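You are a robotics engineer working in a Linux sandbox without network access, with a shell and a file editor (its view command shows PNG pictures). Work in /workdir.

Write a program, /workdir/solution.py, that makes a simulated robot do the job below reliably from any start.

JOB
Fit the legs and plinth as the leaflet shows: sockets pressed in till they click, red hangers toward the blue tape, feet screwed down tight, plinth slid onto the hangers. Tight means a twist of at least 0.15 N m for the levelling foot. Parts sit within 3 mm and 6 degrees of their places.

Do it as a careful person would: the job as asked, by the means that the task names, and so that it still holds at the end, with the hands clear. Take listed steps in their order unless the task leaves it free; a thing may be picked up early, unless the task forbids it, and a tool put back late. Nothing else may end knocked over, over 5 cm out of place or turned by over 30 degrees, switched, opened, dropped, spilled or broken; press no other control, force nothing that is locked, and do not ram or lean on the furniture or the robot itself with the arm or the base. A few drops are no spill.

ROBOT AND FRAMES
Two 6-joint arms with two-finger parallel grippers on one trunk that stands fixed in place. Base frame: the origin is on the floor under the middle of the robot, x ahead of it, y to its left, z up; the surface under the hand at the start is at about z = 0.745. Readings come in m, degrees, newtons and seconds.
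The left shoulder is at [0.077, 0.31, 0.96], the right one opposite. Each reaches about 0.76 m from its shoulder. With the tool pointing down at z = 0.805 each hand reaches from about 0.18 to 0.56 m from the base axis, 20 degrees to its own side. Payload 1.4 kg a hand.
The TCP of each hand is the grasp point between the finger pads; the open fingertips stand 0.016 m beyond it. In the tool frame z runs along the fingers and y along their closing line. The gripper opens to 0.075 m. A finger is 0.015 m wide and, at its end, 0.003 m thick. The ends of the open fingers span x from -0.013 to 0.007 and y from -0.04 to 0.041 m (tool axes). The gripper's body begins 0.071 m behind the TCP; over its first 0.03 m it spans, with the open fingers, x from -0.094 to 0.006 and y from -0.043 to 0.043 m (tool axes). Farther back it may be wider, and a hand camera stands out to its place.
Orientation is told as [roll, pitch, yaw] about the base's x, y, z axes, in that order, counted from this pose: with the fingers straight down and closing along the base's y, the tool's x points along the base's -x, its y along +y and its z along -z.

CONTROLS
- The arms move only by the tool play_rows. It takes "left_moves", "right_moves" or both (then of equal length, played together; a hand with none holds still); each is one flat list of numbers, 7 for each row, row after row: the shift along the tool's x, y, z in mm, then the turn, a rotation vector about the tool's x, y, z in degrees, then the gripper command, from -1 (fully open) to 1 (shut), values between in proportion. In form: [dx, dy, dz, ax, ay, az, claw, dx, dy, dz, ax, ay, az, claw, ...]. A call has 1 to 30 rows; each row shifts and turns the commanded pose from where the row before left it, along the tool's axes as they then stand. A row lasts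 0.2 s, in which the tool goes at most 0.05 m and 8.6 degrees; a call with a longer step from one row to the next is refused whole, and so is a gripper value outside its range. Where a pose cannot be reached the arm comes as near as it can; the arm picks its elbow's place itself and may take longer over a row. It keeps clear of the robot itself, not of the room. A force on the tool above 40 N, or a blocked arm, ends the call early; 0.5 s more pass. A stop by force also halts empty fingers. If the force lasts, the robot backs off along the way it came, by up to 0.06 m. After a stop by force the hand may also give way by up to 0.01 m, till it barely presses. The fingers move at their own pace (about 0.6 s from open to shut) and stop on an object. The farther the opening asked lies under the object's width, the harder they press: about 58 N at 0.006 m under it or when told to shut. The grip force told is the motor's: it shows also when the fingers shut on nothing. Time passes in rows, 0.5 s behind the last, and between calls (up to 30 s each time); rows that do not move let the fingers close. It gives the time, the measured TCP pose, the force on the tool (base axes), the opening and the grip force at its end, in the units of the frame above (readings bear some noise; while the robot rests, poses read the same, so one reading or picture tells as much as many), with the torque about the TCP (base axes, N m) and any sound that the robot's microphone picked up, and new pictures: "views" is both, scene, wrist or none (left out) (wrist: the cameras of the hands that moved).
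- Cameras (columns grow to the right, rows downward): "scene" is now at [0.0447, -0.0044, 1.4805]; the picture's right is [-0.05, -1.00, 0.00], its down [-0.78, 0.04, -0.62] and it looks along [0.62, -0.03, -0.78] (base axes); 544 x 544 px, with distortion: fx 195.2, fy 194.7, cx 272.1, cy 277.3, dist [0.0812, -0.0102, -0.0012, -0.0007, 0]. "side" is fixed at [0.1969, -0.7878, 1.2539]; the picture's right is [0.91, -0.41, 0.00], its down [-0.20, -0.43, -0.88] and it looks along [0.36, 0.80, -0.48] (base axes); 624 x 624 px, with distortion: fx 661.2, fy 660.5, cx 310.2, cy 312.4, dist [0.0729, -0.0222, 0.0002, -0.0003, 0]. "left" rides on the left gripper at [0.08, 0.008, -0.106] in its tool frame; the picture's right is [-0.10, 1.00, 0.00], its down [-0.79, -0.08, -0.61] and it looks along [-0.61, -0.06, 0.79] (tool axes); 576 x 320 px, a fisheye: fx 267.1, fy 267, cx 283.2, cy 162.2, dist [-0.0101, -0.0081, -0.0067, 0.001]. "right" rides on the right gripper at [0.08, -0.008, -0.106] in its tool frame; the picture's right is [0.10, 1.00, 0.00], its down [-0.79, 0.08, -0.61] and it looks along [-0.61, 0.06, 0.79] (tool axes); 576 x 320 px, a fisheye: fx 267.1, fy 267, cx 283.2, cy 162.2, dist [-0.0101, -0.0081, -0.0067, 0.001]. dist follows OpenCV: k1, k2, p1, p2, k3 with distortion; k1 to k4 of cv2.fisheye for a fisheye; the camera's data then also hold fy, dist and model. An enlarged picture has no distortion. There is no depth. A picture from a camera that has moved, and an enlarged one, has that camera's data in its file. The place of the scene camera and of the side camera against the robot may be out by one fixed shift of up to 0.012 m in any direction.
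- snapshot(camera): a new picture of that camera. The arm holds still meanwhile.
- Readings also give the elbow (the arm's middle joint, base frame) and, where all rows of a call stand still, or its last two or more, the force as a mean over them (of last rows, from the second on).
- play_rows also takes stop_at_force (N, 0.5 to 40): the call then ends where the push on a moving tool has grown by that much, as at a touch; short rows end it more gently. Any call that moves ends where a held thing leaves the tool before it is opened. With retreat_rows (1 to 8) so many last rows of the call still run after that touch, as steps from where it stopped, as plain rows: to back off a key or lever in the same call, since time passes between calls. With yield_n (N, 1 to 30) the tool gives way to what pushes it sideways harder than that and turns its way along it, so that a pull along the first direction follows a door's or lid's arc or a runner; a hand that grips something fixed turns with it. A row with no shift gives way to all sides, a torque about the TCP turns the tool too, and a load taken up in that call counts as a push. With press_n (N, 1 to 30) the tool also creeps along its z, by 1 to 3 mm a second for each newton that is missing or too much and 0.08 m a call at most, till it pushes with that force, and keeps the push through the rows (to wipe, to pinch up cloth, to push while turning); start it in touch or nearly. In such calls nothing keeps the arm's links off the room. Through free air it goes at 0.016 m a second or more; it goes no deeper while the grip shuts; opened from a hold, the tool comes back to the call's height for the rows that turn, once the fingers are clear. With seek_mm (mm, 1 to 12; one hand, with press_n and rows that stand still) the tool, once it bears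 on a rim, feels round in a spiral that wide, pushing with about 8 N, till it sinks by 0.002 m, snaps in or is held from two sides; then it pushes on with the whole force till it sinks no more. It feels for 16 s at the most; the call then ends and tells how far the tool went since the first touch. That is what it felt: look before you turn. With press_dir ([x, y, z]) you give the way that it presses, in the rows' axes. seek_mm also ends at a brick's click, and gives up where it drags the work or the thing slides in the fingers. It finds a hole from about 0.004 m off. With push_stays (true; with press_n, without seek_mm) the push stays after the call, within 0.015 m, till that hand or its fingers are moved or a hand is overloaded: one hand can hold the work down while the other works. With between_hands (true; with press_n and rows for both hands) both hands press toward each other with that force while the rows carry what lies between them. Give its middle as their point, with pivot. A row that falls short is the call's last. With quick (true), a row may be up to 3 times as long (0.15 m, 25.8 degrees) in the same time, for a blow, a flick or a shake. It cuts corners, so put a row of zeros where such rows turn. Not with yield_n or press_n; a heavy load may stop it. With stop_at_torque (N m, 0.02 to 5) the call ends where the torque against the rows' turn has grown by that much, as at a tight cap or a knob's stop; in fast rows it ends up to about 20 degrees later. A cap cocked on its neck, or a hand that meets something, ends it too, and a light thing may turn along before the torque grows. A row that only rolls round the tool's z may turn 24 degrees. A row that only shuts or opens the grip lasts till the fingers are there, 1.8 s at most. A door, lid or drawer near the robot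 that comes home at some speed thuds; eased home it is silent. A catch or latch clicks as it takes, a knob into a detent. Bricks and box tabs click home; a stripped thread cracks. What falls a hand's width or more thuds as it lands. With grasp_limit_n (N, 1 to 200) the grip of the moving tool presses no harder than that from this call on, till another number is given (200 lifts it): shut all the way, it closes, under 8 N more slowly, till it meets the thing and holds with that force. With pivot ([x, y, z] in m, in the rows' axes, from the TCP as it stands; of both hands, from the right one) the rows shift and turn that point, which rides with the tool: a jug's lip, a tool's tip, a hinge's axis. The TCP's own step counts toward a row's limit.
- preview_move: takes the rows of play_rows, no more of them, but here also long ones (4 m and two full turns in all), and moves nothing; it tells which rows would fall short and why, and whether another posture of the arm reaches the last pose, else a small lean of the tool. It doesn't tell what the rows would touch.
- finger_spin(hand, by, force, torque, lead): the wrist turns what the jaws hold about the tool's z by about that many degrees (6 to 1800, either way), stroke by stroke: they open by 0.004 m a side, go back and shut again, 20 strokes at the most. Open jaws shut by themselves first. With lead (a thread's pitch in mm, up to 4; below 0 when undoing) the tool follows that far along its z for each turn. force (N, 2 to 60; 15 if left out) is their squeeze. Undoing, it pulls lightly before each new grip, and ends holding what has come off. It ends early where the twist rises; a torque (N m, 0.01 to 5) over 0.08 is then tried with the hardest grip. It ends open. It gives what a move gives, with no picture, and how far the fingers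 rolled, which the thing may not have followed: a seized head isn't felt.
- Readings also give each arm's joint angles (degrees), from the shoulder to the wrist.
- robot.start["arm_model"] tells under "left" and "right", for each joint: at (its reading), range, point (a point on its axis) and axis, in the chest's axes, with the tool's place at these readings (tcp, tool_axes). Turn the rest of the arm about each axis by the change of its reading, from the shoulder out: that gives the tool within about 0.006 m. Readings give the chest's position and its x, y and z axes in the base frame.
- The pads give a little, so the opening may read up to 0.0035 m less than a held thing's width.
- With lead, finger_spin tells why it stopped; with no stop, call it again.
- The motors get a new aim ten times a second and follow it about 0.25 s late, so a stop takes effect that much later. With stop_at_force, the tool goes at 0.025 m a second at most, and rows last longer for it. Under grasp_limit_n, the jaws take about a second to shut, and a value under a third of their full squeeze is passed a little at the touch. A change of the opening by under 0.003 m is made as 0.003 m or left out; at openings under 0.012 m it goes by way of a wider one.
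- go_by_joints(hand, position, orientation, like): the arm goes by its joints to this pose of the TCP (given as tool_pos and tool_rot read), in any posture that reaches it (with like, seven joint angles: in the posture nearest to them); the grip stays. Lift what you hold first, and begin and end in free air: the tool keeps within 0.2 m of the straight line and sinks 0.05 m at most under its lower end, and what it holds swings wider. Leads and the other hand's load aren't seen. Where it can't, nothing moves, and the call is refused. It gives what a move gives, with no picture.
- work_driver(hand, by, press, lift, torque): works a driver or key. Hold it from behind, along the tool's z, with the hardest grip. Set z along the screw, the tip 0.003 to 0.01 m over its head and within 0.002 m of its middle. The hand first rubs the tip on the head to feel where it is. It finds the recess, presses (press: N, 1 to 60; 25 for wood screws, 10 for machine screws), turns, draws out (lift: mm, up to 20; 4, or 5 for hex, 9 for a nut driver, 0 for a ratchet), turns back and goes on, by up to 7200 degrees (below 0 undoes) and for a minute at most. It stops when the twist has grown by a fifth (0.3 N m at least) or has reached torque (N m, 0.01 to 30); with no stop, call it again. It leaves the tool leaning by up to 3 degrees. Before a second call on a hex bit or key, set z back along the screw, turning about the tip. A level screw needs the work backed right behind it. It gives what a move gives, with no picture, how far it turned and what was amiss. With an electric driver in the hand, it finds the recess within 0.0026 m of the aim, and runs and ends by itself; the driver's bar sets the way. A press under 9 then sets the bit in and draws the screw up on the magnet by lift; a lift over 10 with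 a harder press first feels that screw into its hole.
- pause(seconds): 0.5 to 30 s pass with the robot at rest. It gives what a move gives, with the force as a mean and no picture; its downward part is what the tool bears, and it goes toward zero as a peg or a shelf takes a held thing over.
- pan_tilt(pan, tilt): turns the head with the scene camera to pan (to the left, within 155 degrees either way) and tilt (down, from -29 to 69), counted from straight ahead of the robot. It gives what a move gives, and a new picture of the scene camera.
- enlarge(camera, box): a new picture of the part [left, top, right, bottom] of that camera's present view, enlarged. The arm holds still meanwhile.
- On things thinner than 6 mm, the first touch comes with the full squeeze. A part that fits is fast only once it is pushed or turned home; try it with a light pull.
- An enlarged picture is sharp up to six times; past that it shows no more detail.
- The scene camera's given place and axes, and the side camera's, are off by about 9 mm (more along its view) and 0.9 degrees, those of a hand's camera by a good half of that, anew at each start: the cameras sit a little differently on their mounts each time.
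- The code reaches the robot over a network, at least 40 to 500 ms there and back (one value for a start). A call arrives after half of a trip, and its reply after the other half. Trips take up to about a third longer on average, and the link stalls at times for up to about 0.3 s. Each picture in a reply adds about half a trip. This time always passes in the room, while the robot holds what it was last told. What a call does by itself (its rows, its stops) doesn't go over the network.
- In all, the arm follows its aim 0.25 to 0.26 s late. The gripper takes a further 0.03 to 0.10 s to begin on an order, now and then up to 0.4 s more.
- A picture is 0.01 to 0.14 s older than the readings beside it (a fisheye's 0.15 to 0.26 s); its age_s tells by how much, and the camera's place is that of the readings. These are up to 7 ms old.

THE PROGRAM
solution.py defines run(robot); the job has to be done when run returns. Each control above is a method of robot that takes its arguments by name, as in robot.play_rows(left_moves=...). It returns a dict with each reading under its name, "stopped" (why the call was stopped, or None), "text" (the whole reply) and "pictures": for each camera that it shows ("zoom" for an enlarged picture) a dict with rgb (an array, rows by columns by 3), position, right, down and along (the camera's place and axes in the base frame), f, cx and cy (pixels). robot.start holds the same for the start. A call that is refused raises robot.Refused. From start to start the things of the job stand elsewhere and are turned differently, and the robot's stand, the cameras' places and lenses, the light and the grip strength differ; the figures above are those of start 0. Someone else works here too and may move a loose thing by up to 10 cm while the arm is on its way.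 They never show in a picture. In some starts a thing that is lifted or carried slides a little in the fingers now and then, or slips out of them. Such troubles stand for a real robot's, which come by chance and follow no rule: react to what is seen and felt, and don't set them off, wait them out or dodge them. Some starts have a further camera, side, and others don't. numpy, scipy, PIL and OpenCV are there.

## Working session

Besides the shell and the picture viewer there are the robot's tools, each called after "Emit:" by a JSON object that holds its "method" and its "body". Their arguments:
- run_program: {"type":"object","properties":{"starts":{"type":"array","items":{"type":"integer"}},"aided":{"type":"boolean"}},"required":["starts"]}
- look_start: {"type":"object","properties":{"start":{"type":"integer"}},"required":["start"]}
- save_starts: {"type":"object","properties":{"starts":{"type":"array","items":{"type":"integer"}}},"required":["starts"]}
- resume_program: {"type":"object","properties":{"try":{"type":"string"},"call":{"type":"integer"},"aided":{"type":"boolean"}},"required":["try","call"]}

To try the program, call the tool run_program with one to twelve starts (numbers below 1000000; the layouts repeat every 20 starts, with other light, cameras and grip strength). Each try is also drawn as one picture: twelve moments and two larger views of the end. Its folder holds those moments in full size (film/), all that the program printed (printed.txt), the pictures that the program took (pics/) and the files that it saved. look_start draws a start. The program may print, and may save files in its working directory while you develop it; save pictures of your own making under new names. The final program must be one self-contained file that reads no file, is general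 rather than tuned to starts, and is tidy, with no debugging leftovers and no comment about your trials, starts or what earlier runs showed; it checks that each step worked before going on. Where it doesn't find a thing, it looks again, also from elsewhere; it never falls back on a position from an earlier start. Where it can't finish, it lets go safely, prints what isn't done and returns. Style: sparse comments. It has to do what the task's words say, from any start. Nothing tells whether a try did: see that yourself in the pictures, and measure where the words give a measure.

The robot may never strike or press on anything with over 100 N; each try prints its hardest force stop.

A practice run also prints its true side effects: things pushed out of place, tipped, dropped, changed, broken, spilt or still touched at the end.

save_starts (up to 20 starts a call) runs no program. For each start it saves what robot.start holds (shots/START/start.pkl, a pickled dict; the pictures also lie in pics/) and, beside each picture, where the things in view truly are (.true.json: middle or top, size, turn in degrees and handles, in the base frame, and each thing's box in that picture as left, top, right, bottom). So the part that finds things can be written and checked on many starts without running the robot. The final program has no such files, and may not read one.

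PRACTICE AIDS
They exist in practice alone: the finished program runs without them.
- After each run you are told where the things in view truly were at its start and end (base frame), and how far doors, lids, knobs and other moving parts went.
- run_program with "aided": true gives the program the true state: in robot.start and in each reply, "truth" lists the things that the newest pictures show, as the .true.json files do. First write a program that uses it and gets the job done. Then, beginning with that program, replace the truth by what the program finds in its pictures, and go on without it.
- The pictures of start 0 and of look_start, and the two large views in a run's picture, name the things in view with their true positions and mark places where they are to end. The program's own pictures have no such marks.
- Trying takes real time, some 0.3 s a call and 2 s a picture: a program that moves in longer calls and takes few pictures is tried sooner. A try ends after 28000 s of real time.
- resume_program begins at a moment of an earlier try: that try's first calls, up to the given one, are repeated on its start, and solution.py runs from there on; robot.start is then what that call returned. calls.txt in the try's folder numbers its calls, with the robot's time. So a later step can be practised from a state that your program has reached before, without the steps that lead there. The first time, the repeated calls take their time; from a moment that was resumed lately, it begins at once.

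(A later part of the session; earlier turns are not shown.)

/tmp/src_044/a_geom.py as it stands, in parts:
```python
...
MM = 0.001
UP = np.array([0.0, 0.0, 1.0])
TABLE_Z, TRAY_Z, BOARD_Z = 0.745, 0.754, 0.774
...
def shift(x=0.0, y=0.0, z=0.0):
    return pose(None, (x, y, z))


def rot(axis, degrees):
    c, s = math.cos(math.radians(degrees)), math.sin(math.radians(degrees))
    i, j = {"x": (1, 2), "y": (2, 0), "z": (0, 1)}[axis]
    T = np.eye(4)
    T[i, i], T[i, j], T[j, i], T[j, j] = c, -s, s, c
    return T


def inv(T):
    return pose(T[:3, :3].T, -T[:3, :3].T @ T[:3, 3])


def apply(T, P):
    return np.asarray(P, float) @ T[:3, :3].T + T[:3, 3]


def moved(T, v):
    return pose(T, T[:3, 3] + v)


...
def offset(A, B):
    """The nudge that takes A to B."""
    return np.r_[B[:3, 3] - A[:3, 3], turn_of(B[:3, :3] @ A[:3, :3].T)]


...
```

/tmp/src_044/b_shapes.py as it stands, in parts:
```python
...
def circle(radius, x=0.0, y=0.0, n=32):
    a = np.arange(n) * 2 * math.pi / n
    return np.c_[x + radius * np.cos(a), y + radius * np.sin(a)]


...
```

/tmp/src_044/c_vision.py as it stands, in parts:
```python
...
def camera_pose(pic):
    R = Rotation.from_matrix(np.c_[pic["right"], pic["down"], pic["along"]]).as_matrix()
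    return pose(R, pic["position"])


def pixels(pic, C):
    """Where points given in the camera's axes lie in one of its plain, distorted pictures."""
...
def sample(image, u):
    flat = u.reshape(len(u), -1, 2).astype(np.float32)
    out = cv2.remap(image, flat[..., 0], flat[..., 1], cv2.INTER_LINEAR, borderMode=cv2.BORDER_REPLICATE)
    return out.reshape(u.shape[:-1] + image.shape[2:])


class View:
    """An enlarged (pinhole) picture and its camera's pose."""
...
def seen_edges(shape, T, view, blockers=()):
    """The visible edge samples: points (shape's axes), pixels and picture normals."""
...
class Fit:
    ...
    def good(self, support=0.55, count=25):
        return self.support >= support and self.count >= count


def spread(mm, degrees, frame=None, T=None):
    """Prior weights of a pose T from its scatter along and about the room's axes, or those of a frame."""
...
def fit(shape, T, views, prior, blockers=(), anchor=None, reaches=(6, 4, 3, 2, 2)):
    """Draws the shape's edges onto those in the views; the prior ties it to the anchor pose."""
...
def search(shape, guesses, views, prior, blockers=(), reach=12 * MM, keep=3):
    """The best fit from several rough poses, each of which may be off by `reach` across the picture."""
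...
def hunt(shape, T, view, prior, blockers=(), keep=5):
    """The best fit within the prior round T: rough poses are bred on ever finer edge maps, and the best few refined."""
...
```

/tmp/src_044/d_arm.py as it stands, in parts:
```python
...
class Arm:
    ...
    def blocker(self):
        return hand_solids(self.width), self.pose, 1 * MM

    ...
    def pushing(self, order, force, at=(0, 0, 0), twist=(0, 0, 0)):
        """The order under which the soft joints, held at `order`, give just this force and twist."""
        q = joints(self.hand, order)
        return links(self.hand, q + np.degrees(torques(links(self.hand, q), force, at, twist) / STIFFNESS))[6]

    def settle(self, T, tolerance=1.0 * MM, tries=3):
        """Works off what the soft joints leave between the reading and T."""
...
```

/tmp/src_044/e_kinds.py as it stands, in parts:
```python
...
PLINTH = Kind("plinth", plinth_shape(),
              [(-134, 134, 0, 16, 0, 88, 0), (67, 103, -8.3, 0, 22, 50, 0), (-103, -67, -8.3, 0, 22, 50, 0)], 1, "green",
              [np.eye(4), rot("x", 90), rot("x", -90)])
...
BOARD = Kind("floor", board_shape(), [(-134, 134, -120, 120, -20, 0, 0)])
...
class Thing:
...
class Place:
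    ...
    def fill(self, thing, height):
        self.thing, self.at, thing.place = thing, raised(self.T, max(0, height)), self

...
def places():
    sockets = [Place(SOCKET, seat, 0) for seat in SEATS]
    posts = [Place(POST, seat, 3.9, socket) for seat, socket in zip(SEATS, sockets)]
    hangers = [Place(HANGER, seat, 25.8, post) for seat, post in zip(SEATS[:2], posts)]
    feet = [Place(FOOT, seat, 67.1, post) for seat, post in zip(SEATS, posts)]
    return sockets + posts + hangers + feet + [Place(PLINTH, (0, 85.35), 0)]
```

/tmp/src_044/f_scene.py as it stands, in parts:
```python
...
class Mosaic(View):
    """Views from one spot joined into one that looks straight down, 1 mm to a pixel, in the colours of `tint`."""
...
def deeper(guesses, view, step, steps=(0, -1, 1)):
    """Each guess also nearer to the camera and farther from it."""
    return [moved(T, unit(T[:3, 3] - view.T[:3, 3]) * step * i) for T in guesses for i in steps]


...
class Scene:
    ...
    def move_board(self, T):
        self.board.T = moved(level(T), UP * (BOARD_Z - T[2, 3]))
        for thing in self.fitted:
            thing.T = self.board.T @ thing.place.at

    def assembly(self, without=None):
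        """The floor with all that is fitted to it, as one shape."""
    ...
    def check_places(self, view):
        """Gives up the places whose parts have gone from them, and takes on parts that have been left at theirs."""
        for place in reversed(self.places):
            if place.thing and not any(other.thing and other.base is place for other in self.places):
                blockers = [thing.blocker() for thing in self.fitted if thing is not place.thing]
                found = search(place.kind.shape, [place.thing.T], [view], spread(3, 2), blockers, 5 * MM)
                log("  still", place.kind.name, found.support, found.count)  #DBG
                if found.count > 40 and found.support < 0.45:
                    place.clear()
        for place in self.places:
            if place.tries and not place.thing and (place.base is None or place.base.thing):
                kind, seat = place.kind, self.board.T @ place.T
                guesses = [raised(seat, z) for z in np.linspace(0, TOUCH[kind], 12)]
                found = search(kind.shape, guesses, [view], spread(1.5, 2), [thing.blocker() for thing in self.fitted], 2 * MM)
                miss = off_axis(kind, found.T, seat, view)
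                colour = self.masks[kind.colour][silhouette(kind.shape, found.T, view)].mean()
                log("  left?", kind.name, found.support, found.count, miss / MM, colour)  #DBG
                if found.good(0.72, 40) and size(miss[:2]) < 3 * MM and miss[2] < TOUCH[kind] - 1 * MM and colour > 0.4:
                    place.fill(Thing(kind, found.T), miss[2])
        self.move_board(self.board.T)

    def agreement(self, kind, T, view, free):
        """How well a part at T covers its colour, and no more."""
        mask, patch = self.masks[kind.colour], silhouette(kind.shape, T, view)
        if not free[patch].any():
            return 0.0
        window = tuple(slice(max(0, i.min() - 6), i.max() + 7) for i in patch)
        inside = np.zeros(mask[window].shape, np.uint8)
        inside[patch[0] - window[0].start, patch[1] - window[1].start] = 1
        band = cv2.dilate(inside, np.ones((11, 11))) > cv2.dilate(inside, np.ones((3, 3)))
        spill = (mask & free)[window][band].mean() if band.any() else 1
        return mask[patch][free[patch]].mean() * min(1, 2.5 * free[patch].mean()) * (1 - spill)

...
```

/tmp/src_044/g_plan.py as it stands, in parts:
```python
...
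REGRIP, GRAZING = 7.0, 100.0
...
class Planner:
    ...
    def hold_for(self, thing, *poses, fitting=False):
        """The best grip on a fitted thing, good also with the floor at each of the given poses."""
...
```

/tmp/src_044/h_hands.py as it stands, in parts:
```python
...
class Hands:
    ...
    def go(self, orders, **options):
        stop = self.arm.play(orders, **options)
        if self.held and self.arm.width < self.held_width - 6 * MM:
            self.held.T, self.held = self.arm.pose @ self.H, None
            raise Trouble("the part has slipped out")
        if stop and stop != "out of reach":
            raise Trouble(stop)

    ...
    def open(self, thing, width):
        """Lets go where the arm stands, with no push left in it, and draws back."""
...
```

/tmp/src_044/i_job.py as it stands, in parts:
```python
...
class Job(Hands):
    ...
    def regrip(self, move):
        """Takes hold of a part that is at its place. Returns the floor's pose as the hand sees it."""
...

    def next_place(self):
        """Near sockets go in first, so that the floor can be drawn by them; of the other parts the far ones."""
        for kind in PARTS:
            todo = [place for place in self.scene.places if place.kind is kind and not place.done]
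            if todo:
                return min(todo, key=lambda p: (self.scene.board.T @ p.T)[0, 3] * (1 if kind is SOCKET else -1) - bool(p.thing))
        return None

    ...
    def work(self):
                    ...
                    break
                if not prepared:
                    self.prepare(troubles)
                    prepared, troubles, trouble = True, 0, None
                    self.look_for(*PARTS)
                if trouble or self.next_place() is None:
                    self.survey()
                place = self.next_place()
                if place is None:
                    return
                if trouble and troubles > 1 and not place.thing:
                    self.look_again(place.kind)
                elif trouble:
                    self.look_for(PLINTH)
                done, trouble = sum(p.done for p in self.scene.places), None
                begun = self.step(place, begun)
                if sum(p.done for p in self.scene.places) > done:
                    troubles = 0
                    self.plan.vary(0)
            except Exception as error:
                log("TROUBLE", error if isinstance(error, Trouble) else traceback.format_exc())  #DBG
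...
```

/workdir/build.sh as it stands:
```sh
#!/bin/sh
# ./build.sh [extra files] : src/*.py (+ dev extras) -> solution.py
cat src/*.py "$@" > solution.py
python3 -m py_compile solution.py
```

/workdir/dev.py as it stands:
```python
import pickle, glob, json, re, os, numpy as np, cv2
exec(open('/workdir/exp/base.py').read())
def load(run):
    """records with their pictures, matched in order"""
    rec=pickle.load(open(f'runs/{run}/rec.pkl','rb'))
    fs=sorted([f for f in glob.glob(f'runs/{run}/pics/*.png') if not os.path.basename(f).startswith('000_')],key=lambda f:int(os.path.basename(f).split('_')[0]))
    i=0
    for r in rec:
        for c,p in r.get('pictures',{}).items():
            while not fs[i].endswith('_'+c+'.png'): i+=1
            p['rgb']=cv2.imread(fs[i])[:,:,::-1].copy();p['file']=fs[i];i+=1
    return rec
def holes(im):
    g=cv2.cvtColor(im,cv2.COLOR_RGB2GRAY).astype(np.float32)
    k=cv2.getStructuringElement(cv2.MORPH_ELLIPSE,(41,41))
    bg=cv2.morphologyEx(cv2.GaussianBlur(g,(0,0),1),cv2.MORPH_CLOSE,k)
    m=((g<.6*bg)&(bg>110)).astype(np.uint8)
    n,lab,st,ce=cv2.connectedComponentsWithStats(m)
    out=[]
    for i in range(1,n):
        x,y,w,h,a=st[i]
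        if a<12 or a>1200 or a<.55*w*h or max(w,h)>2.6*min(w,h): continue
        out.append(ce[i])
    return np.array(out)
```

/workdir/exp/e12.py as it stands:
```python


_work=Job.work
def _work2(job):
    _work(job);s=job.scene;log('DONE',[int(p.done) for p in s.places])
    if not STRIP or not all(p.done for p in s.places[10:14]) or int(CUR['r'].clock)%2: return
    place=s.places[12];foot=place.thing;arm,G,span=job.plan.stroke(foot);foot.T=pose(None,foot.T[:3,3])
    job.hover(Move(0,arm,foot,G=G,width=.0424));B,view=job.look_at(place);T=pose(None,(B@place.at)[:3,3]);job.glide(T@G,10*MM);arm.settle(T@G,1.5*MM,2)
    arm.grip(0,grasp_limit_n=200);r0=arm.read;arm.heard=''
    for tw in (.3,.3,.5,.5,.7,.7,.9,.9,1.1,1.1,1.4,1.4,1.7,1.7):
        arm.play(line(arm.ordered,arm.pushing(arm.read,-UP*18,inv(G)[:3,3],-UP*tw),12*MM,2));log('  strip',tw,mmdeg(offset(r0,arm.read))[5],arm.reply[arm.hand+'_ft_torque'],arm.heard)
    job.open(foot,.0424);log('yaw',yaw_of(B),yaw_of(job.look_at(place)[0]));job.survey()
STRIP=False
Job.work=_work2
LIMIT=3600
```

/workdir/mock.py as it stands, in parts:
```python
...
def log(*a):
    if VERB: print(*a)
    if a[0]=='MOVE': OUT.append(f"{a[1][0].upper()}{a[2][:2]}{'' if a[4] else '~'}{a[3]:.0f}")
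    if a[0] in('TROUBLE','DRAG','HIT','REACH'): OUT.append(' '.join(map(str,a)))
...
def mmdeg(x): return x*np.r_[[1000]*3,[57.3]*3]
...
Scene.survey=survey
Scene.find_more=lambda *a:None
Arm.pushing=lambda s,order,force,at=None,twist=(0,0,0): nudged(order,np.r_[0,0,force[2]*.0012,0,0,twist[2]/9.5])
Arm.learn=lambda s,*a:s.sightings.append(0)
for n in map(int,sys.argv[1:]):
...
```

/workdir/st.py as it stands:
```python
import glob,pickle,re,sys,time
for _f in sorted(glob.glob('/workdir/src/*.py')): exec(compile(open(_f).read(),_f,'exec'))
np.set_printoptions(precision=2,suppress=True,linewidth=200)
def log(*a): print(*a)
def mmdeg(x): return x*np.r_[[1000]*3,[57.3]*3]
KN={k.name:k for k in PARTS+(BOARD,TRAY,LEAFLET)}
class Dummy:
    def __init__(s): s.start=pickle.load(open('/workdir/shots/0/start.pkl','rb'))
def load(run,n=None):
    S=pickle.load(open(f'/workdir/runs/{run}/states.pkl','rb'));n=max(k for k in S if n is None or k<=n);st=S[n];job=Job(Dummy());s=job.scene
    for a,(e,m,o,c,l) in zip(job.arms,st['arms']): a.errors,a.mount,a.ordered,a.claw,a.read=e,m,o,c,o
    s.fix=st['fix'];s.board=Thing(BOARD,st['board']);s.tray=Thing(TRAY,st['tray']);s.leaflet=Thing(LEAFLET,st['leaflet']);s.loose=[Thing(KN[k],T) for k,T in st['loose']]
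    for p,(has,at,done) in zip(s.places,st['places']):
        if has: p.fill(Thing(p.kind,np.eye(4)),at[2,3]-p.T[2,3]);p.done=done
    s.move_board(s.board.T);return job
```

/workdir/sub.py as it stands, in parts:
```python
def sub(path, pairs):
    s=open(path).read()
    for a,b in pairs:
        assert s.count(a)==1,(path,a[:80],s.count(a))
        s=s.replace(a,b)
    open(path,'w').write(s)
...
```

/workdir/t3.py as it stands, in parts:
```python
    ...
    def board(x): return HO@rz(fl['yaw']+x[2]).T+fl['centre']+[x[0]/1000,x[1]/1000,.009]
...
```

```bash
cd /workdir && cat > tpl.py <<'EOF'
exec(open('st.py').read())
import json,os
TR={730:((381,-57,-92),(1,88.1)),751:((383,-35,-93),(-2.2,88)),772:((394,46,-93),(-1.3,88)),793:((421,54,-108),(1.4,87.9)),814:((430,-136,-94),(2.8,88.4)),835:((347,71,-179),(-3,91)),856:((330,2,-93),(-.3,90.1)),877:((387,55,-111),(.9,89.3)),898:((388,-23,-103),(.9,90.5)),919:((330,-29,-93),(-.9,89.1))}
def pic(f):
    p=json.load(open(f[:-4]+'.json'));p['rgb']=cv2.imread(f)[:,:,::-1].copy();return p
def files(d): return sorted(glob.glob(d+'/pics/*.png'),key=lambda f:int(os.path.basename(f).split('_')[0]))
def draw(view,items,bl=()):
    im=(255*(np.clip(view.rgb,0,255)/255.)**.6).astype(np.uint8)[:,:,::-1].copy()
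    for sh,T in items:
        for q in seen_edges(sh,T,view,bl)[1]: cv2.circle(im,(int(round(q[0]*8)),int(round(q[1]*8))),5,(0,255,0),-1,cv2.LINE_AA,3)
    return im
def scene_of(n):
    s=Scene(None);b=TR[n][0];s.board=Thing(BOARD,shift(b[0]*MM,b[1]*MM,BOARD_Z)@rot('z',b[2]))
    for p in s.places: p.fill(Thing(p.kind,np.eye(4)),0)
    s.move_board(s.board.T);return s
if __name__=='__main__':
  E=[]
  for n in TR:
    F=files(f'runs/044_start{n}');k=max(i for i,f in enumerate(F) if f.endswith('_scene.png'))
    plain=pic(F[k]);tiles=[pic(f) for f in F[k+1:]]
    view=Mosaic([View(t,camera_pose(t)) for t in tiles],lambda P: sample(np.float32(plain["rgb"]), pixels(plain, apply(inv(camera_pose(plain)), P))[None])[0])
    s=scene_of(n);place=s.places[-1]
    B=search(s.assembly(),deeper([s.board.T],view,12*MM,range(-2,3)),[view],spread([20,20,8],[1,1,3]),(),.03,6).T
    s.board.T=B
    for t in s.fitted: t.T=B@t.place.at
    fb=fit(s.assembly(place.thing),B,[view],spread(3,.6),[place.thing.blocker(2.5*MM)],reaches=(3,2,2));B=fb.T
    seat=B@place.T;bl=[t.blocker(1*MM) for t in s.fitted if t is not place.thing]+[(BOARD.shape.solids,B,-1*MM)]
    out=[]
    for tilt in (.05,1):
        f=hunt(PLINTH.shape,seat,view,spread([2.5,2.5,.1],[tilt,.05,.7],seat,seat),bl)
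        m=(apply(inv(seat)@f.T,PLINTH.shape.middle)-PLINTH.shape.middle)/MM;out.append(m[:2]-(np.array(TR[n][1])-[0,89.2]))
    E.append(np.ravel(out));print(n,'truth',np.array(TR[n][1])-[0,89.2],'seen',m,'err',E[-1],f'{fb.support:.2f} {f.support:.2f}/{f.count}',PLINTH.shape.middle/MM)
  print(np.mean(E,0),np.std(E,0))
EOF
python3 tpl.py
```

```text
730 truth [ 1.  -1.1] seen [ 1.45 -1.08  0.02] err [ 0.3  -0.35  0.45  0.02] 0.93 0.97/269 [ 0.    3.85 44.  ]
751 truth [-2.2 -1.2] seen [-2.   -0.65  0.04] err [0.1  0.14 0.2  0.55] 0.91 0.95/272 [ 0.    3.85 44.  ]
772 truth [-1.3 -1.2] seen [-1.41 -0.72  0.06] err [-0.05 -0.15 -0.11  0.48] 0.91 0.96/270 [ 0.    3.85 44.  ]
793 truth [ 1.4 -1.3] seen [ 0.39 -0.38  0.04] err [-0.88  0.36 -1.01  0.92] 0.90 0.96/324 [ 0.    3.85 44.  ]
814 truth [ 2.8 -0.8] seen [ 2.34 -0.81  0.04] err [-0.59 -0.39 -0.46 -0.01] 0.95 0.98/266 [ 0.    3.85 44.  ]
835 truth [-3.   1.8] seen [-2.07  1.3  -0.01] err [ 0.94 -0.51  0.93 -0.5 ] 0.91 0.92/517 [ 0.    3.85 44.  ]
856 truth [-0.3  0.9] seen [-0.44  0.54  0.01] err [-0.1  -0.63 -0.14 -0.36] 0.93 0.97/295 [ 0.    3.85 44.  ]
877 truth [0.9 0.1] seen [-0.12 -0.35  0.06] err [-0.76 -1.05 -1.02 -0.45] 0.89 0.96/322 [ 0.    3.85 44.  ]
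898 truth [0.9 1.3] seen [0.89 0.68 0.05] err [ 0.01 -1.08 -0.01 -0.62] 0.93 0.95/275 [ 0.    3.85 44.  ]
919 truth [-0.9 -0.1] seen [-0.39 -0.49  0.02] err [ 0.38 -0.85  0.51 -0.39] 0.93 0.96/272 [ 0.    3.85 44.  ]
[-0.06 -0.45 -0.07 -0.04] [0.53 0.45 0.6  0.5 ]
```

```bash
cd /workdir && cat > /tmp/p2.py <<'EOF'
from sub import *
sub('src/f_scene.py',[('''        self.move_board(self.board.T)

''','''        self.move_board(self.board.T)

    def plinth_shift(self):
        """How far along its length the fitted plinth is from its place, as the last survey shows it against the legs."""
        place, view = self.places[-1], self.view
        legs = fit(self.assembly(place.thing), self.board_fit.T, [view], spread(3, 0.6), [place.thing.blocker(2.5 * MM)],
                   reaches=(3, 2, 2))
        seat, blockers = legs.T @ place.T, [thing.blocker(1 * MM) for thing in self.fitted if thing is not place.thing]
        found = hunt(PLINTH.shape, seat, view, spread([2.5, 2.5, 0.1], [1, 0.05, 0.7], seat, seat), blockers)
        log("  plinth shift", (apply(inv(seat) @ found.T, PLINTH.shape.middle) - PLINTH.shape.middle) / MM, legs.support, found.support, found.count)  #DBG
        return (inv(seat) @ found.T)[0, 3] if found.good(0.7) else 0.0

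''')])
sub('src/i_job.py',[('''    def next_place(self):
''','''    def centre_plinth(self):
        """The plinth has play on its hangers. Slides it to the middle if it is well off that, and returns whether it did."""
        place, off = self.scene.places[-1], self.scene.plinth_shift()
        move = self.plan.hold_for(place.thing)
        if abs(off) < 1.5 * MM or place.tries > 4 or move.cost >= GRAZING:
            place.done = abs(off) < 3 * MM
            return False
        place.tries += 1
        arm, along = move.arm, self.regrip(move)[:3, 0]
        goal = moved(arm.pose, -along * off)
        self.go([arm.pushing(moved(arm.ordered, -along * off * t), UP * 1.5 * t, self.H[:3, 3]) for t in (0.3, 0.7, 1, 1)])
        log("  centring", off / MM, mmdeg(offset(goal, arm.pose)), arm.force)  #DBG
        arm.settle(goal, 0.6 * MM, 5)
        log("  centred", mmdeg(offset(goal, arm.pose)), arm.force)  #DBG
        self.open(place.thing, move.width)
        return True

    def next_place(self):
'''),('''                if place is None:
                    return
''','''                if place is None:
                    if self.centre_plinth():
                        continue
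                    return
''')])
sub('mock.py',[("Scene.find_more=lambda *a:None\n","Scene.find_more=lambda *a:None\nScene.plinth_shift=lambda s:.0025*(s.places[-1].tries<2)\n")])
EOF
python3 /tmp/p2.py; grep -n "def plinth_shift" -B4 -A12 src/f_scene.py | cut -c1-140
cat > exp/e23.py <<'EOF'

_ps=Scene.plinth_shift
def _ps2(s):
    x=_ps(s)
    if not CUR.get('injected'):
        CUR['injected']=True;x=x+(.0024 if x>0 else -.0024);log('INJECT',x/MM)
    return x
Scene.plinth_shift=_ps2
EOF
python3 - <<'EOF'
import pickle,glob,numpy as np
for d in sorted(glob.glob('/workdir/runs/034_*'))[:6]:
    rec=pickle.load(open(d+'/rec.pkl','rb'))
    print(d[-9:],[r[h+'_ft_force'][2] for r,q in zip(rec,rec[1:]) for h in ('left','right') if r['call']=='play_rows' and q['call']=='enlarge' and .012<r[h+'_width']<.0165 and r[h+'_grip_force']>20])
EOF
(timeout 500 python3 mock.py 15 4 7 & timeout 500 python3 mock.py 1 14 12; wait) 2>&1 | cut -c1-330
```

```text
297-                if found.good(0.72, 40) and size(miss[:2]) < 3 * MM and miss[2] < TOUCH[kind] - 1 * MM and colour > 0.4:
298-                    place.fill(Thing(kind, found.T), miss[2])
299-        self.move_board(self.board.T)
300-
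301:    def plinth_shift(self):
302-        """How far along its length the fitted plinth is from its place, as the last survey shows it against the legs."""
303-        place, view = self.places[-1], self.view
304-        legs = fit(self.assembly(place.thing), self.board_fit.T, [view], spread(3, 0.6), [place.thing.blocker(2.5 * MM)],
305-                   reaches=(3, 2, 2))
306-        seat, blockers = legs.T @ place.T, [thing.blocker(1 * MM) for thing in self.fitted if thing is not place.thing]
307-        found = hunt(PLINTH.shape, seat, view, spread([2.5, 2.5, 0.1], [1, 0.05, 0.7], seat, seat), blockers)
308-        log("  plinth shift", (apply(inv(seat) @ found.T, PLINTH.shape.middle) - PLINTH.shape.middle) / MM, legs.support, found.support,
309-        return (inv(seat) @ found.T)[0, 3] if found.good(0.7) else 0.0
310-
311-    def agreement(self, kind, T, view, free):
312-        """How well a part at T covers its colour, and no more."""
313-        mask, patch = self.masks[kind.colour], silhouette(kind.shape, T, view)
start1006 [-2.7, -2.2, -1.5, -2.6]
start1020 [-1.9, -3.7, -3.5, -1.3]
start1063 [-3.0, -3.4, -0.9]
start1068 [-2.8, -2.9, -2.7, -1.5]
start1071 [-3.6, -2.9, -2.2, -1.6]
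start1079 [-1.9, -2.5, -1.6]
15 27s sim 1312 calls 800 pics 237 done 15: Lso0 Lso0 Lso2 Lso~12 Lso1 Lpo0 Lpo1 Lpo0 Lpo0 Rha7 Rha~8 Rha1 Lfo6 Rfo3 Rfo3 Rfo3 Rpl0
1 48s sim 1520 calls 929 pics 267 done 15: Lso1 Lso~9 Rso1 Rha~1 DRAG right [-80.  20.   0.   0.   0. -20.] Lso~8 Rso1 Lso9 Lpo8 Lpo~8 Rpo0 Lpo5 Lpo~39 Lpo~18 Rpo0 Rha~21 Lha12 Rha3 Rfo18 Rfo2 Rfo6 Rfo1 Rpl12
4 42s sim 1377 calls 850 pics 247 done 15: Lso1 Lso1 Lso6 Lso5 Lpo3 Lpo8 Lpo0 Lpo1 Lha14 Rha~9 Lha2 Rfo~18 Lfo4 Rfo4 Rfo6 Rfo1 Rpl~9 Lpl0
14 46s sim 1512 calls 911 pics 263 done 15: Rso1 Lso~10 Rso1 Rfo~0 Rha~1 Rfo~2 DRAG right [-80. -40.   0.   0.   0.   0.] Lso12 Lso~10 Rso1 Rpo11 Lpo12 Lpo~13 Rpo0 Lpo~16 Rpo0 Rha2 Rha~11 Rha4 Rfo1 Rfo3 Rfo0 Rfo9 Rpl~15 Rpl2
7 45s sim 1402 calls 849 pics 244 done 15: Lso1 Lso1 Lso1 Lso~8 Lso1 Lpo1 Lpo0 Lpo0 Lpo~34 Lpo0 Rha~12 Lha3 Lha10 Rfo5 Lfo8 Rfo1 Rfo~24 Lfo3 Lfo6 Rpl~11 Lpl3
12 39s sim 1488 calls 882 pics 255 done 15: Lso1 Lso0 Lpo~0 Rpo~0 DRAG right [-80.  40.   0.   0.   0. -10.] Lso2 Lso1 Lpo0 Rpo0 Lpo0 Lpo0 Rha~10 Lha2 Rha~11 Rha3 Rfo~15 Lfo1 Rfo2 Rfo9 Rfo2 Rpl~18 Lpl8
```

```bash
cd /workdir && ./build.sh exp/dev.py exp/e12.py exp/e23.py
```

```text
(no output)
```

Emit:
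{"method": "run_program", "body": {"starts": [461,484,507,574,595]}}

```text
start 461: the program ran to its end; ended at 3601 s after 2306 calls; force stops 0; side effects: none; picture: runs/045_start461/film.png
truly, at the start (base frame, m): upturned unit floor middle [0.565, -0.04, 0.765], turned -90.0 degrees; square leg post middle [0.604, 0.152, 0.793], turned 105.0 degrees; square leg post middle [0.409, 0.194, 0.793], turned -72.0 degrees; square leg post middle [0.397, 0.306, 0.793], turned 64.0 degrees; square leg post middle [0.766, 0.306, 0.758], turned 11.0 degrees; plinth hanger middle [0.4, -0.037, 0.762], turned -148.0 degrees; plinth hanger middle [0.502, -0.317, 0.762], turned -176.0 degrees; short plinth middle [0.55, -0.421, 0.798], turned -180.0 degrees; knock in leg socket middle [0.648, 0.328, 0.772], turned 7.0 degrees; knock in leg socket middle [0.519, 0.39, 0.768], turned 86.0 degrees; knock in leg socket middle [0.468, 0.27, 0.772], turned 117.0 degrees; knock in leg socket middle [0.513, 0.17, 0.773], turned 117.0 degrees; levelling foot middle [0.415, -0.233, 0.768], turned -171.0 degrees; levelling foot middle [0.686, -0.348, 0.768], turned -9.0 degrees; levelling foot middle [0.568, -0.277, 0.769], turned 39.0 degrees; levelling foot middle [0.577, -0.366, 0.768], turned -14.0 degrees
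truly, at the end (base frame, m): upturned unit floor middle [0.503, 0.032, 0.765], turned -175.0 degrees; square leg post middle [0.581, 0.114, 0.817], turned 5.0 degrees; square leg post middle [0.423, -0.027, 0.817], turned 95.0 degrees; square leg post middle [0.591, -0.012, 0.817], turned 4.0 degrees; square leg post middle [0.412, 0.1, 0.817], turned -176.0 degrees; plinth hanger middle [0.592, -0.02, 0.808], turned -177.0 degrees; plinth hanger middle [0.424, -0.034, 0.808], turned -175.0 degrees; short plinth middle [0.546, -0.42, 0.798], turned 180.0 degrees; knock in leg socket middle [0.592, -0.013, 0.782], turned -85.0 degrees; knock in leg socket middle [0.581, 0.114, 0.782], turned -85.0 degrees; knock in leg socket middle [0.412, 0.1, 0.782], turned 5.0 degrees; knock in leg socket middle [0.422, -0.027, 0.782], turned -175.0 degrees; levelling foot middle [0.591, -0.012, 0.855], turned 58.0 degrees; levelling foot middle [0.682, -0.348, 0.768], turned -9.0 degrees; levelling foot middle [0.564, -0.277, 0.768], turned 39.0 degrees; levelling foot middle [0.573, -0.366, 0.768], turned -14.0 degrees

start 484: the program ran to its end; ended at 2376 s after 1249 calls; force stops 0; side effects: none; picture: runs/045_start484/film.png
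truly, at the start (base frame, m): upturned unit floor middle [0.433, 0.06, 0.765], turned -13.0 degrees; square leg post middle [0.52, 0.25, 0.793], turned -122.0 degrees; square leg post middle [0.39, 0.463, 0.793], turned 22.0 degrees; square leg post middle [0.303, 0.383, 0.793], turned 21.0 degrees; square leg post middle [0.574, 0.24, 0.793], turned 12.0 degrees; plinth hanger middle [0.318, -0.133, 0.762], turned -77.0 degrees; plinth hanger middle [0.363, -0.255, 0.762], turned -28.0 degrees; short plinth middle [0.45, -0.321, 0.798], turned -180.0 degrees; knock in leg socket middle [0.588, 0.313, 0.772], turned 38.0 degrees; knock in leg socket middle [0.46, 0.483, 0.768], turned -98.0 degrees; knock in leg socket middle [0.545, 0.418, 0.772], turned 21.0 degrees; knock in leg socket middle [0.455, 0.275, 0.773], turned -90.0 degrees; levelling foot middle [0.55, -0.14, 0.769], turned -90.0 degrees; levelling foot middle [0.552, -0.256, 0.769], turned 145.0 degrees; levelling foot middle [0.46, -0.164, 0.769], turned -48.0 degrees; levelling foot middle [0.448, -0.267, 0.768], turned -173.0 degrees
truly, at the end (base frame, m): upturned unit floor middle [0.433, 0.06, 0.765], turned -14.0 degrees; square leg post middle [0.497, -0.033, 0.817], turned -106.0 degrees; square leg post middle [0.528, 0.09, 0.817], turned -104.0 degrees; square leg post middle [0.363, 0.132, 0.817], turned -14.0 degrees; square leg post middle [0.332, 0.008, 0.817], turned 164.0 degrees; plinth hanger middle [0.529, 0.097, 0.808], turned -13.0 degrees; plinth hanger middle [0.364, 0.14, 0.808], turned -14.0 degrees; short plinth middle [0.455, 0.148, 0.818], turned -15.0 degrees; knock in leg socket middle [0.497, -0.033, 0.782], turned -14.0 degrees; knock in leg socket middle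 [0.363, 0.131, 0.782], turned 166.0 degrees; knock in leg socket middle [0.332, 0.008, 0.782], turned 166.0 degrees; knock in leg socket middle [0.528, 0.09, 0.782], turned -104.0 degrees; levelling foot middle [0.332, 0.008, 0.855], turned 151.0 degrees; levelling foot middle [0.363, 0.132, 0.855], turned 129.0 degrees; levelling foot middle [0.497, -0.033, 0.855], turned -97.0 degrees; levelling foot middle [0.528, 0.09, 0.855], turned -126.0 degrees

start 507: the program ran to its end; ended at 2016 s after 1203 calls; force stops 0; side effects: none; picture: runs/045_start507/film.png
truly, at the start (base frame, m): upturned unit floor middle [0.414, 0.109, 0.765], turned -91.0 degrees; square leg post middle [0.254, 0.204, 0.793], turned -71.0 degrees; square leg post middle [0.262, 0.293, 0.793], turned -14.0 degrees; square leg post middle [0.494, 0.293, 0.793], turned 62.0 degrees; square leg post middle [0.306, 0.592, 0.758], turned -6.0 degrees; plinth hanger middle [0.243, 0.0, 0.762], turned 137.0 degrees; plinth hanger middle [0.342, -0.161, 0.762], turned 79.0 degrees; short plinth middle [0.523, -0.302, 0.798], turned 25.0 degrees; knock in leg socket middle [0.498, 0.452, 0.772], turned 107.0 degrees; knock in leg socket middle [0.53, 0.367, 0.772], turned -144.0 degrees; knock in leg socket middle [0.244, 0.403, 0.768], turned -71.0 degrees; knock in leg socket middle [0.365, 0.541, 0.768], turned 168.0 degrees; levelling foot middle [0.215, -0.142, 0.767], turned -87.0 degrees; levelling foot middle [0.427, -0.143, 0.769], turned 68.0 degrees; levelling foot middle [0.566, -0.132, 0.759], turned 86.0 degrees; levelling foot middle [0.33, -0.305, 0.769], turned 96.0 degrees
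truly, at the end (base frame, m): upturned unit floor middle [0.41, 0.113, 0.765], turned -91.0 degrees; square leg post middle [0.336, 0.199, 0.817], turned 178.0 degrees; square leg post middle [0.46, 0.028, 0.817], turned -1.0 degrees; square leg post middle [0.462, 0.198, 0.817], turned 89.0 degrees; square leg post middle [0.334, 0.029, 0.817], turned -92.0 degrees; plinth hanger middle [0.47, 0.197, 0.808], turned -90.0 degrees; plinth hanger middle [0.468, 0.028, 0.808], turned -91.0 degrees; short plinth middle [0.498, 0.114, 0.818], turned -91.0 degrees; knock in leg socket middle [0.334, 0.029, 0.782], turned -1.0 degrees; knock in leg socket middle [0.461, 0.028, 0.782], turned 179.0 degrees; knock in leg socket middle [0.463, 0.198, 0.782], turned -91.0 degrees; knock in leg socket middle [0.336, 0.199, 0.782], turned -1.0 degrees; levelling foot middle [0.334, 0.029, 0.855], turned 46.0 degrees; levelling foot middle [0.462, 0.198, 0.855], turned 54.0 degrees; levelling foot middle [0.46, 0.028, 0.855], turned 115.0 degrees; levelling foot middle [0.336, 0.199, 0.855], turned -73.0 degrees

start 574: the program ran to its end; ended at 2268 s after 1279 calls; force stops 0; side effects: none; picture: runs/045_start574/film.png
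truly, at the start (base frame, m): upturned unit floor middle [0.515, -0.095, 0.765], turned -89.0 degrees; square leg post middle [0.493, 0.176, 0.793], turned 114.0 degrees; square leg post middle [0.415, 0.157, 0.793], turned 6.0 degrees; square leg post middle [0.401, 0.381, 0.758], turned -179.0 degrees; square leg post middle [0.621, 0.078, 0.793], turned -122.0 degrees; plinth hanger middle [0.348, -0.108, 0.762], turned 166.0 degrees; plinth hanger middle [0.43, -0.392, 0.762], turned -52.0 degrees; short plinth middle [0.584, -0.507, 0.798], turned 19.0 degrees; knock in leg socket middle [0.557, 0.31, 0.772], turned 110.0 degrees; knock in leg socket middle [0.346, 0.102, 0.768], turned -179.0 degrees; knock in leg socket middle [0.599, 0.18, 0.772], turned -114.0 degrees; knock in leg socket middle [0.361, 0.339, 0.768], turned -84.0 degrees; levelling foot middle [0.329, -0.301, 0.759], turned -89.0 degrees; levelling foot middle [0.634, -0.405, 0.769], turned 179.0 degrees; levelling foot middle [0.522, -0.295, 0.769], turned -89.0 degrees; levelling foot middle [0.499, -0.356, 0.769], turned 5.0 degrees
truly, at the end (base frame, m): upturned unit floor middle [0.434, -0.139, 0.765], turned -93.0 degrees; square leg post middle [0.481, -0.227, 0.817], turned -93.0 degrees; square leg post middle [0.489, -0.057, 0.817], turned -3.0 degrees; square leg post middle [0.355, -0.221, 0.817], turned -4.0 degrees; square leg post middle [0.362, -0.051, 0.817], turned 176.0 degrees; plinth hanger middle [0.496, -0.057, 0.808], turned -92.0 degrees; plinth hanger middle [0.489, -0.227, 0.808], turned -93.0 degrees; short plinth middle [0.522, -0.142, 0.818], turned -92.0 degrees; knock in leg socket middle [0.355, -0.221, 0.782], turned -93.0 degrees; knock in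 leg socket middle [0.363, -0.051, 0.782], turned 177.0 degrees; knock in leg socket middle [0.482, -0.227, 0.782], turned 87.0 degrees; knock in leg socket middle [0.489, -0.057, 0.782], turned -93.0 degrees; levelling foot middle [0.481, -0.227, 0.855], turned -37.0 degrees; levelling foot middle [0.355, -0.221, 0.855], turned -169.0 degrees; levelling foot middle [0.362, -0.051, 0.855], turned -8.0 degrees; levelling foot middle [0.489, -0.057, 0.855], turned 63.0 degrees

start 595: the program ran to its end; ended at 1922 s after 1157 calls; force stops 0; side effects: none; picture: runs/045_start595/film.png
truly, at the start (base frame, m): upturned unit floor middle [0.348, 0.073, 0.765], turned 180.0 degrees; square leg post middle [0.546, 0.268, 0.793], turned -172.0 degrees; square leg post middle [0.37, 0.291, 0.793], turned -106.0 degrees; square leg post middle [0.26, 0.425, 0.793], turned -20.0 degrees; square leg post middle [0.492, 0.223, 0.795], turned -59.0 degrees; plinth hanger middle [0.324, -0.079, 0.762], turned 92.0 degrees; plinth hanger middle [0.254, -0.181, 0.762], turned -24.0 degrees; short plinth middle [0.401, -0.278, 0.798], turned 180.0 degrees; knock in leg socket middle [0.568, 0.458, 0.768], turned 25.0 degrees; knock in leg socket middle [0.372, 0.371, 0.772], turned 89.0 degrees; knock in leg socket middle [0.383, 0.468, 0.772], turned -64.0 degrees; knock in leg socket middle [0.247, 0.24, 0.768], turned -152.0 degrees; levelling foot middle [0.535, -0.102, 0.769], turned 25.0 degrees; levelling foot middle [0.553, -0.216, 0.768], turned -94.0 degrees; levelling foot middle [0.422, -0.097, 0.769], turned -90.0 degrees; levelling foot middle [0.39, -0.191, 0.769], turned -79.0 degrees
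truly, at the end (base frame, m): upturned unit floor middle [0.348, 0.072, 0.765], turned -180.0 degrees; square leg post middle [0.263, 0.019, 0.817], turned 0.0 degrees; square leg post middle [0.433, 0.147, 0.817], turned 88.0 degrees; square leg post middle [0.433, 0.019, 0.817], turned -90.0 degrees; square leg post middle [0.263, 0.147, 0.817], turned 179.0 degrees; plinth hanger middle [0.434, 0.012, 0.808], turned 180.0 degrees; plinth hanger middle [0.263, 0.012, 0.808], turned 180.0 degrees; short plinth middle [0.349, -0.017, 0.818], turned 180.0 degrees; knock in leg socket middle [0.433, 0.147, 0.782], turned -90.0 degrees; knock in leg socket middle [0.263, 0.147, 0.782], turned 0.0 degrees; knock in leg socket middle [0.263, 0.02, 0.782], turned -90.0 degrees; knock in leg socket middle [0.433, 0.02, 0.782], turned -180.0 degrees; levelling foot middle [0.433, 0.019, 0.855], turned 27.0 degrees; levelling foot middle [0.263, 0.147, 0.855], turned 12.0 degrees; levelling foot middle [0.433, 0.147, 0.855], turned 164.0 degrees; levelling foot middle [0.263, 0.019, 0.855], turned -93.0 degrees
```

```bash
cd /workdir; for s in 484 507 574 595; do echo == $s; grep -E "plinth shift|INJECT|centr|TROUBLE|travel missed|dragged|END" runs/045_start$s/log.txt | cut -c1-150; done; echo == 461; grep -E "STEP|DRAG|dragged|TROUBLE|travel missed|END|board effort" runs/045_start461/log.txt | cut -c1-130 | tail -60
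```

```text
== 484
[468 883] TROUBLE the foot is not seen in its place
[1191 2293]   plinth shift [1.37 1.33 0.02] 0.94 0.97 357
[1191 2293] INJECT 3.72
[1202 2320]   centring 3.72 [ 1.88 -1.03  0.18 -0.02 -0.1  -0.  ] [ 2.1 -1.8 -0.1]
[1206 2324]   centred [-0.42 -0.31 -0.06  0.03  0.09 -0.1 ] [-3.2  2.2 -2.1]
[1222 2334]   plinth shift [-1.61  1.17  0.02] 0.91 0.94 384
[1230 2358]   centring -1.65 [ 0.14 -0.58  0.42  0.03  0.1  -0.1 ] [-2.4  0.5 -1.4]
[1233 2361]   centred [ 0.02 -0.38  0.39  0.   -0.   -0.  ] [ 3.1 -2.   1.3]
[1249 2371]   plinth shift [-0.08  1.1   0.02] 0.93 0.96 370
[1249 2371] END real 3597.35 cpu 336.42
== 507
[341 586] TROUBLE the hanger is not where it was
[1176 1981]   plinth shift [ 1.45 -0.86  0.04] 0.91 0.99 286
[1176 1981] INJECT 3.85
[1185 2001]   centring 3.85 [ 0.33 -2.1   0.16 -0.19 -0.1   0.1 ] [ 2.3 -1.2  0.4]
[1189 2004]   centred [ 0.38  0.25  0.13 -0.07 -0.22 -0.18] [ 2.1 -0.5 -0.1]
[1203 2015]   plinth shift [-1.32 -0.73  0.04] 0.92 0.97 276
[1203 2015] END real 3130.66 cpu 321.0
== 574
[193 358]   dragged [-2.5  -1.05  0.    0.    0.   -0.02] [-2.5  -1.03 -0.16  0.01  0.09 -0.02] [-1.   0.4  0. ]
[247 437] TROUBLE the socket is not in the fingers
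[706 1257] TROUBLE the foot is not where it was
[1251 2228]   plinth shift [ 1.6  -0.76  0.01] 0.91 0.99 274
[1251 2228] INJECT 4.02
[1260 2250]   centring 4.02 [-0.55 -1.42  0.27  0.    0.19  0.04] [-1.  -0.4 -1.4]
[1265 2254]   centred [-0.06 -0.43 -0.14 -0.01 -0.2   0.06] [-6.7  0.3 -1. ]
[1279 2266]   plinth shift [-0.95 -0.94  0.02] 0.94 0.99 279
[1279 2266] END real 3368.15 cpu 287.07
== 595
[1044 1771] TROUBLE the part has slipped out
[1106 1854]   plinth shift [ 0.1   2.01 -0.  ] 0.94 0.96 532
[1106 1854] INJECT 2.5
[1115 1876]   centring 2.5 [-0.36  0.53  0.18  0.1   0.09  0.11] [-2.1  2.  -2.1]
[1116 1876]   centred [0.05 0.42 0.15 0.21 0.19 0.12] [-2.4  1.9 -1.7]
[1130 1886]   plinth shift [-1.71  0.72 -0.01] 0.94 0.87 520
[1141 1909]   centring -1.73 [ 1.53  0.11  0.33 -0.2   0.   -0.02] [ 1.3 -1.4 -0.6]
[1143 1911]   centred [-0.3   0.39  0.02 -0.1  -0.09 -0.01] [ 0.4 -0.3 -0.6]
[1157 1920]   plinth shift [-0.09 -0.94  0.01] 0.94 0.9 522
[1157 1920] END real 3044.52 cpu 260.34
== 461
[124 203]   board effort 126.57 47.2
[143 237] STEP socket 0
[143 237]   board effort 126.57 47.2
[165 284] STEP socket 0
[165 284]   board effort 126.57 47.2
[165 284] DRAG right [-80.  40.   0.   0.   0. -20.]
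[175 308]   dragged [-1.46 -5.56  0.    0.    0.   -0.46] [-1.71 -4.63  2.02 -0.28  0.44 -0.46] [-3.3 -3.2 -0.6]
[189 318] STEP socket 0
[189 318]   board effort 36.28 43.01
[208 352] STEP socket 0
[208 352]   board effort 36.28 43.01
[246 417] STEP socket 1
[246 417]   board effort 34.8 41.63
[342 552] STEP post 5
[342 552]   board effort 26.59 32.37
[367 590] STEP post 4
[367 590]   board effort 27.58 32.51
[382 613] STEP post 4
[382 613]   board effort 27.58 32.51
[417 668] STEP post 7
[417 668]   board effort 27.71 32.53
[447 717] STEP post 6
[447 717]   board effort 24.68 31.57
[464 748] STEP post 6
[464 748]   board effort 24.68 31.57
[482 779] STEP post 6
[482 779]   board effort 24.68 31.57
[513 831] STEP hanger 9
[513 831]   board effort 26.48 32.05
[533 869] STEP hanger 9
[533 869]   board effort 26.48 32.05
[562 924] STEP hanger 8
[562 924]   board effort 26.57 32.1
[611 1001] STEP foot 11
[611 1001]   board effort 26.96 32.23
[613 1008] STEP foot 11
[613 1008]   board effort 26.96 32.23
[618 1025] TROUBLE the foot is not where it was
[632 1038] STEP foot 11
[632 1038]   board effort 27.96 32.58
[664 1093] STEP foot 11
[825 1375] STEP foot 11
[854 1413] STEP foot 11
[883 1453] STEP foot 11
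[1127 1795] STEP foot 11
[1326 2072] STEP foot 11
[1383 2170] STEP foot 11
[1437 2257] STEP foot 11
[1518 2387] STEP foot 11
[1714 2697] STEP foot 11
[1791 2823] STEP foot 11
[1847 2910] TROUBLE stopped in row 4 (left hand): the arm was blocked; the commanded pose is now the measured one
[1861 2921] STEP foot 11
[1980 3120] STEP foot 11
[2204 3441] STEP foot 11
[2291 3567] STEP foot 13
[2291 3567]   board effort 32.03 21.54
[2291 3567] DRAG left [-60. -20.   0.   0.   0.  10.]
[2303 3597]   dragged [2.48 2.13 0.   0.   0.   0.18] [ 1.69  1.52  0.51  0.32 -0.57  0.18] [-1.7  1.6  0.2]
[2306 3601] END real 6655.05 cpu 343.67
```

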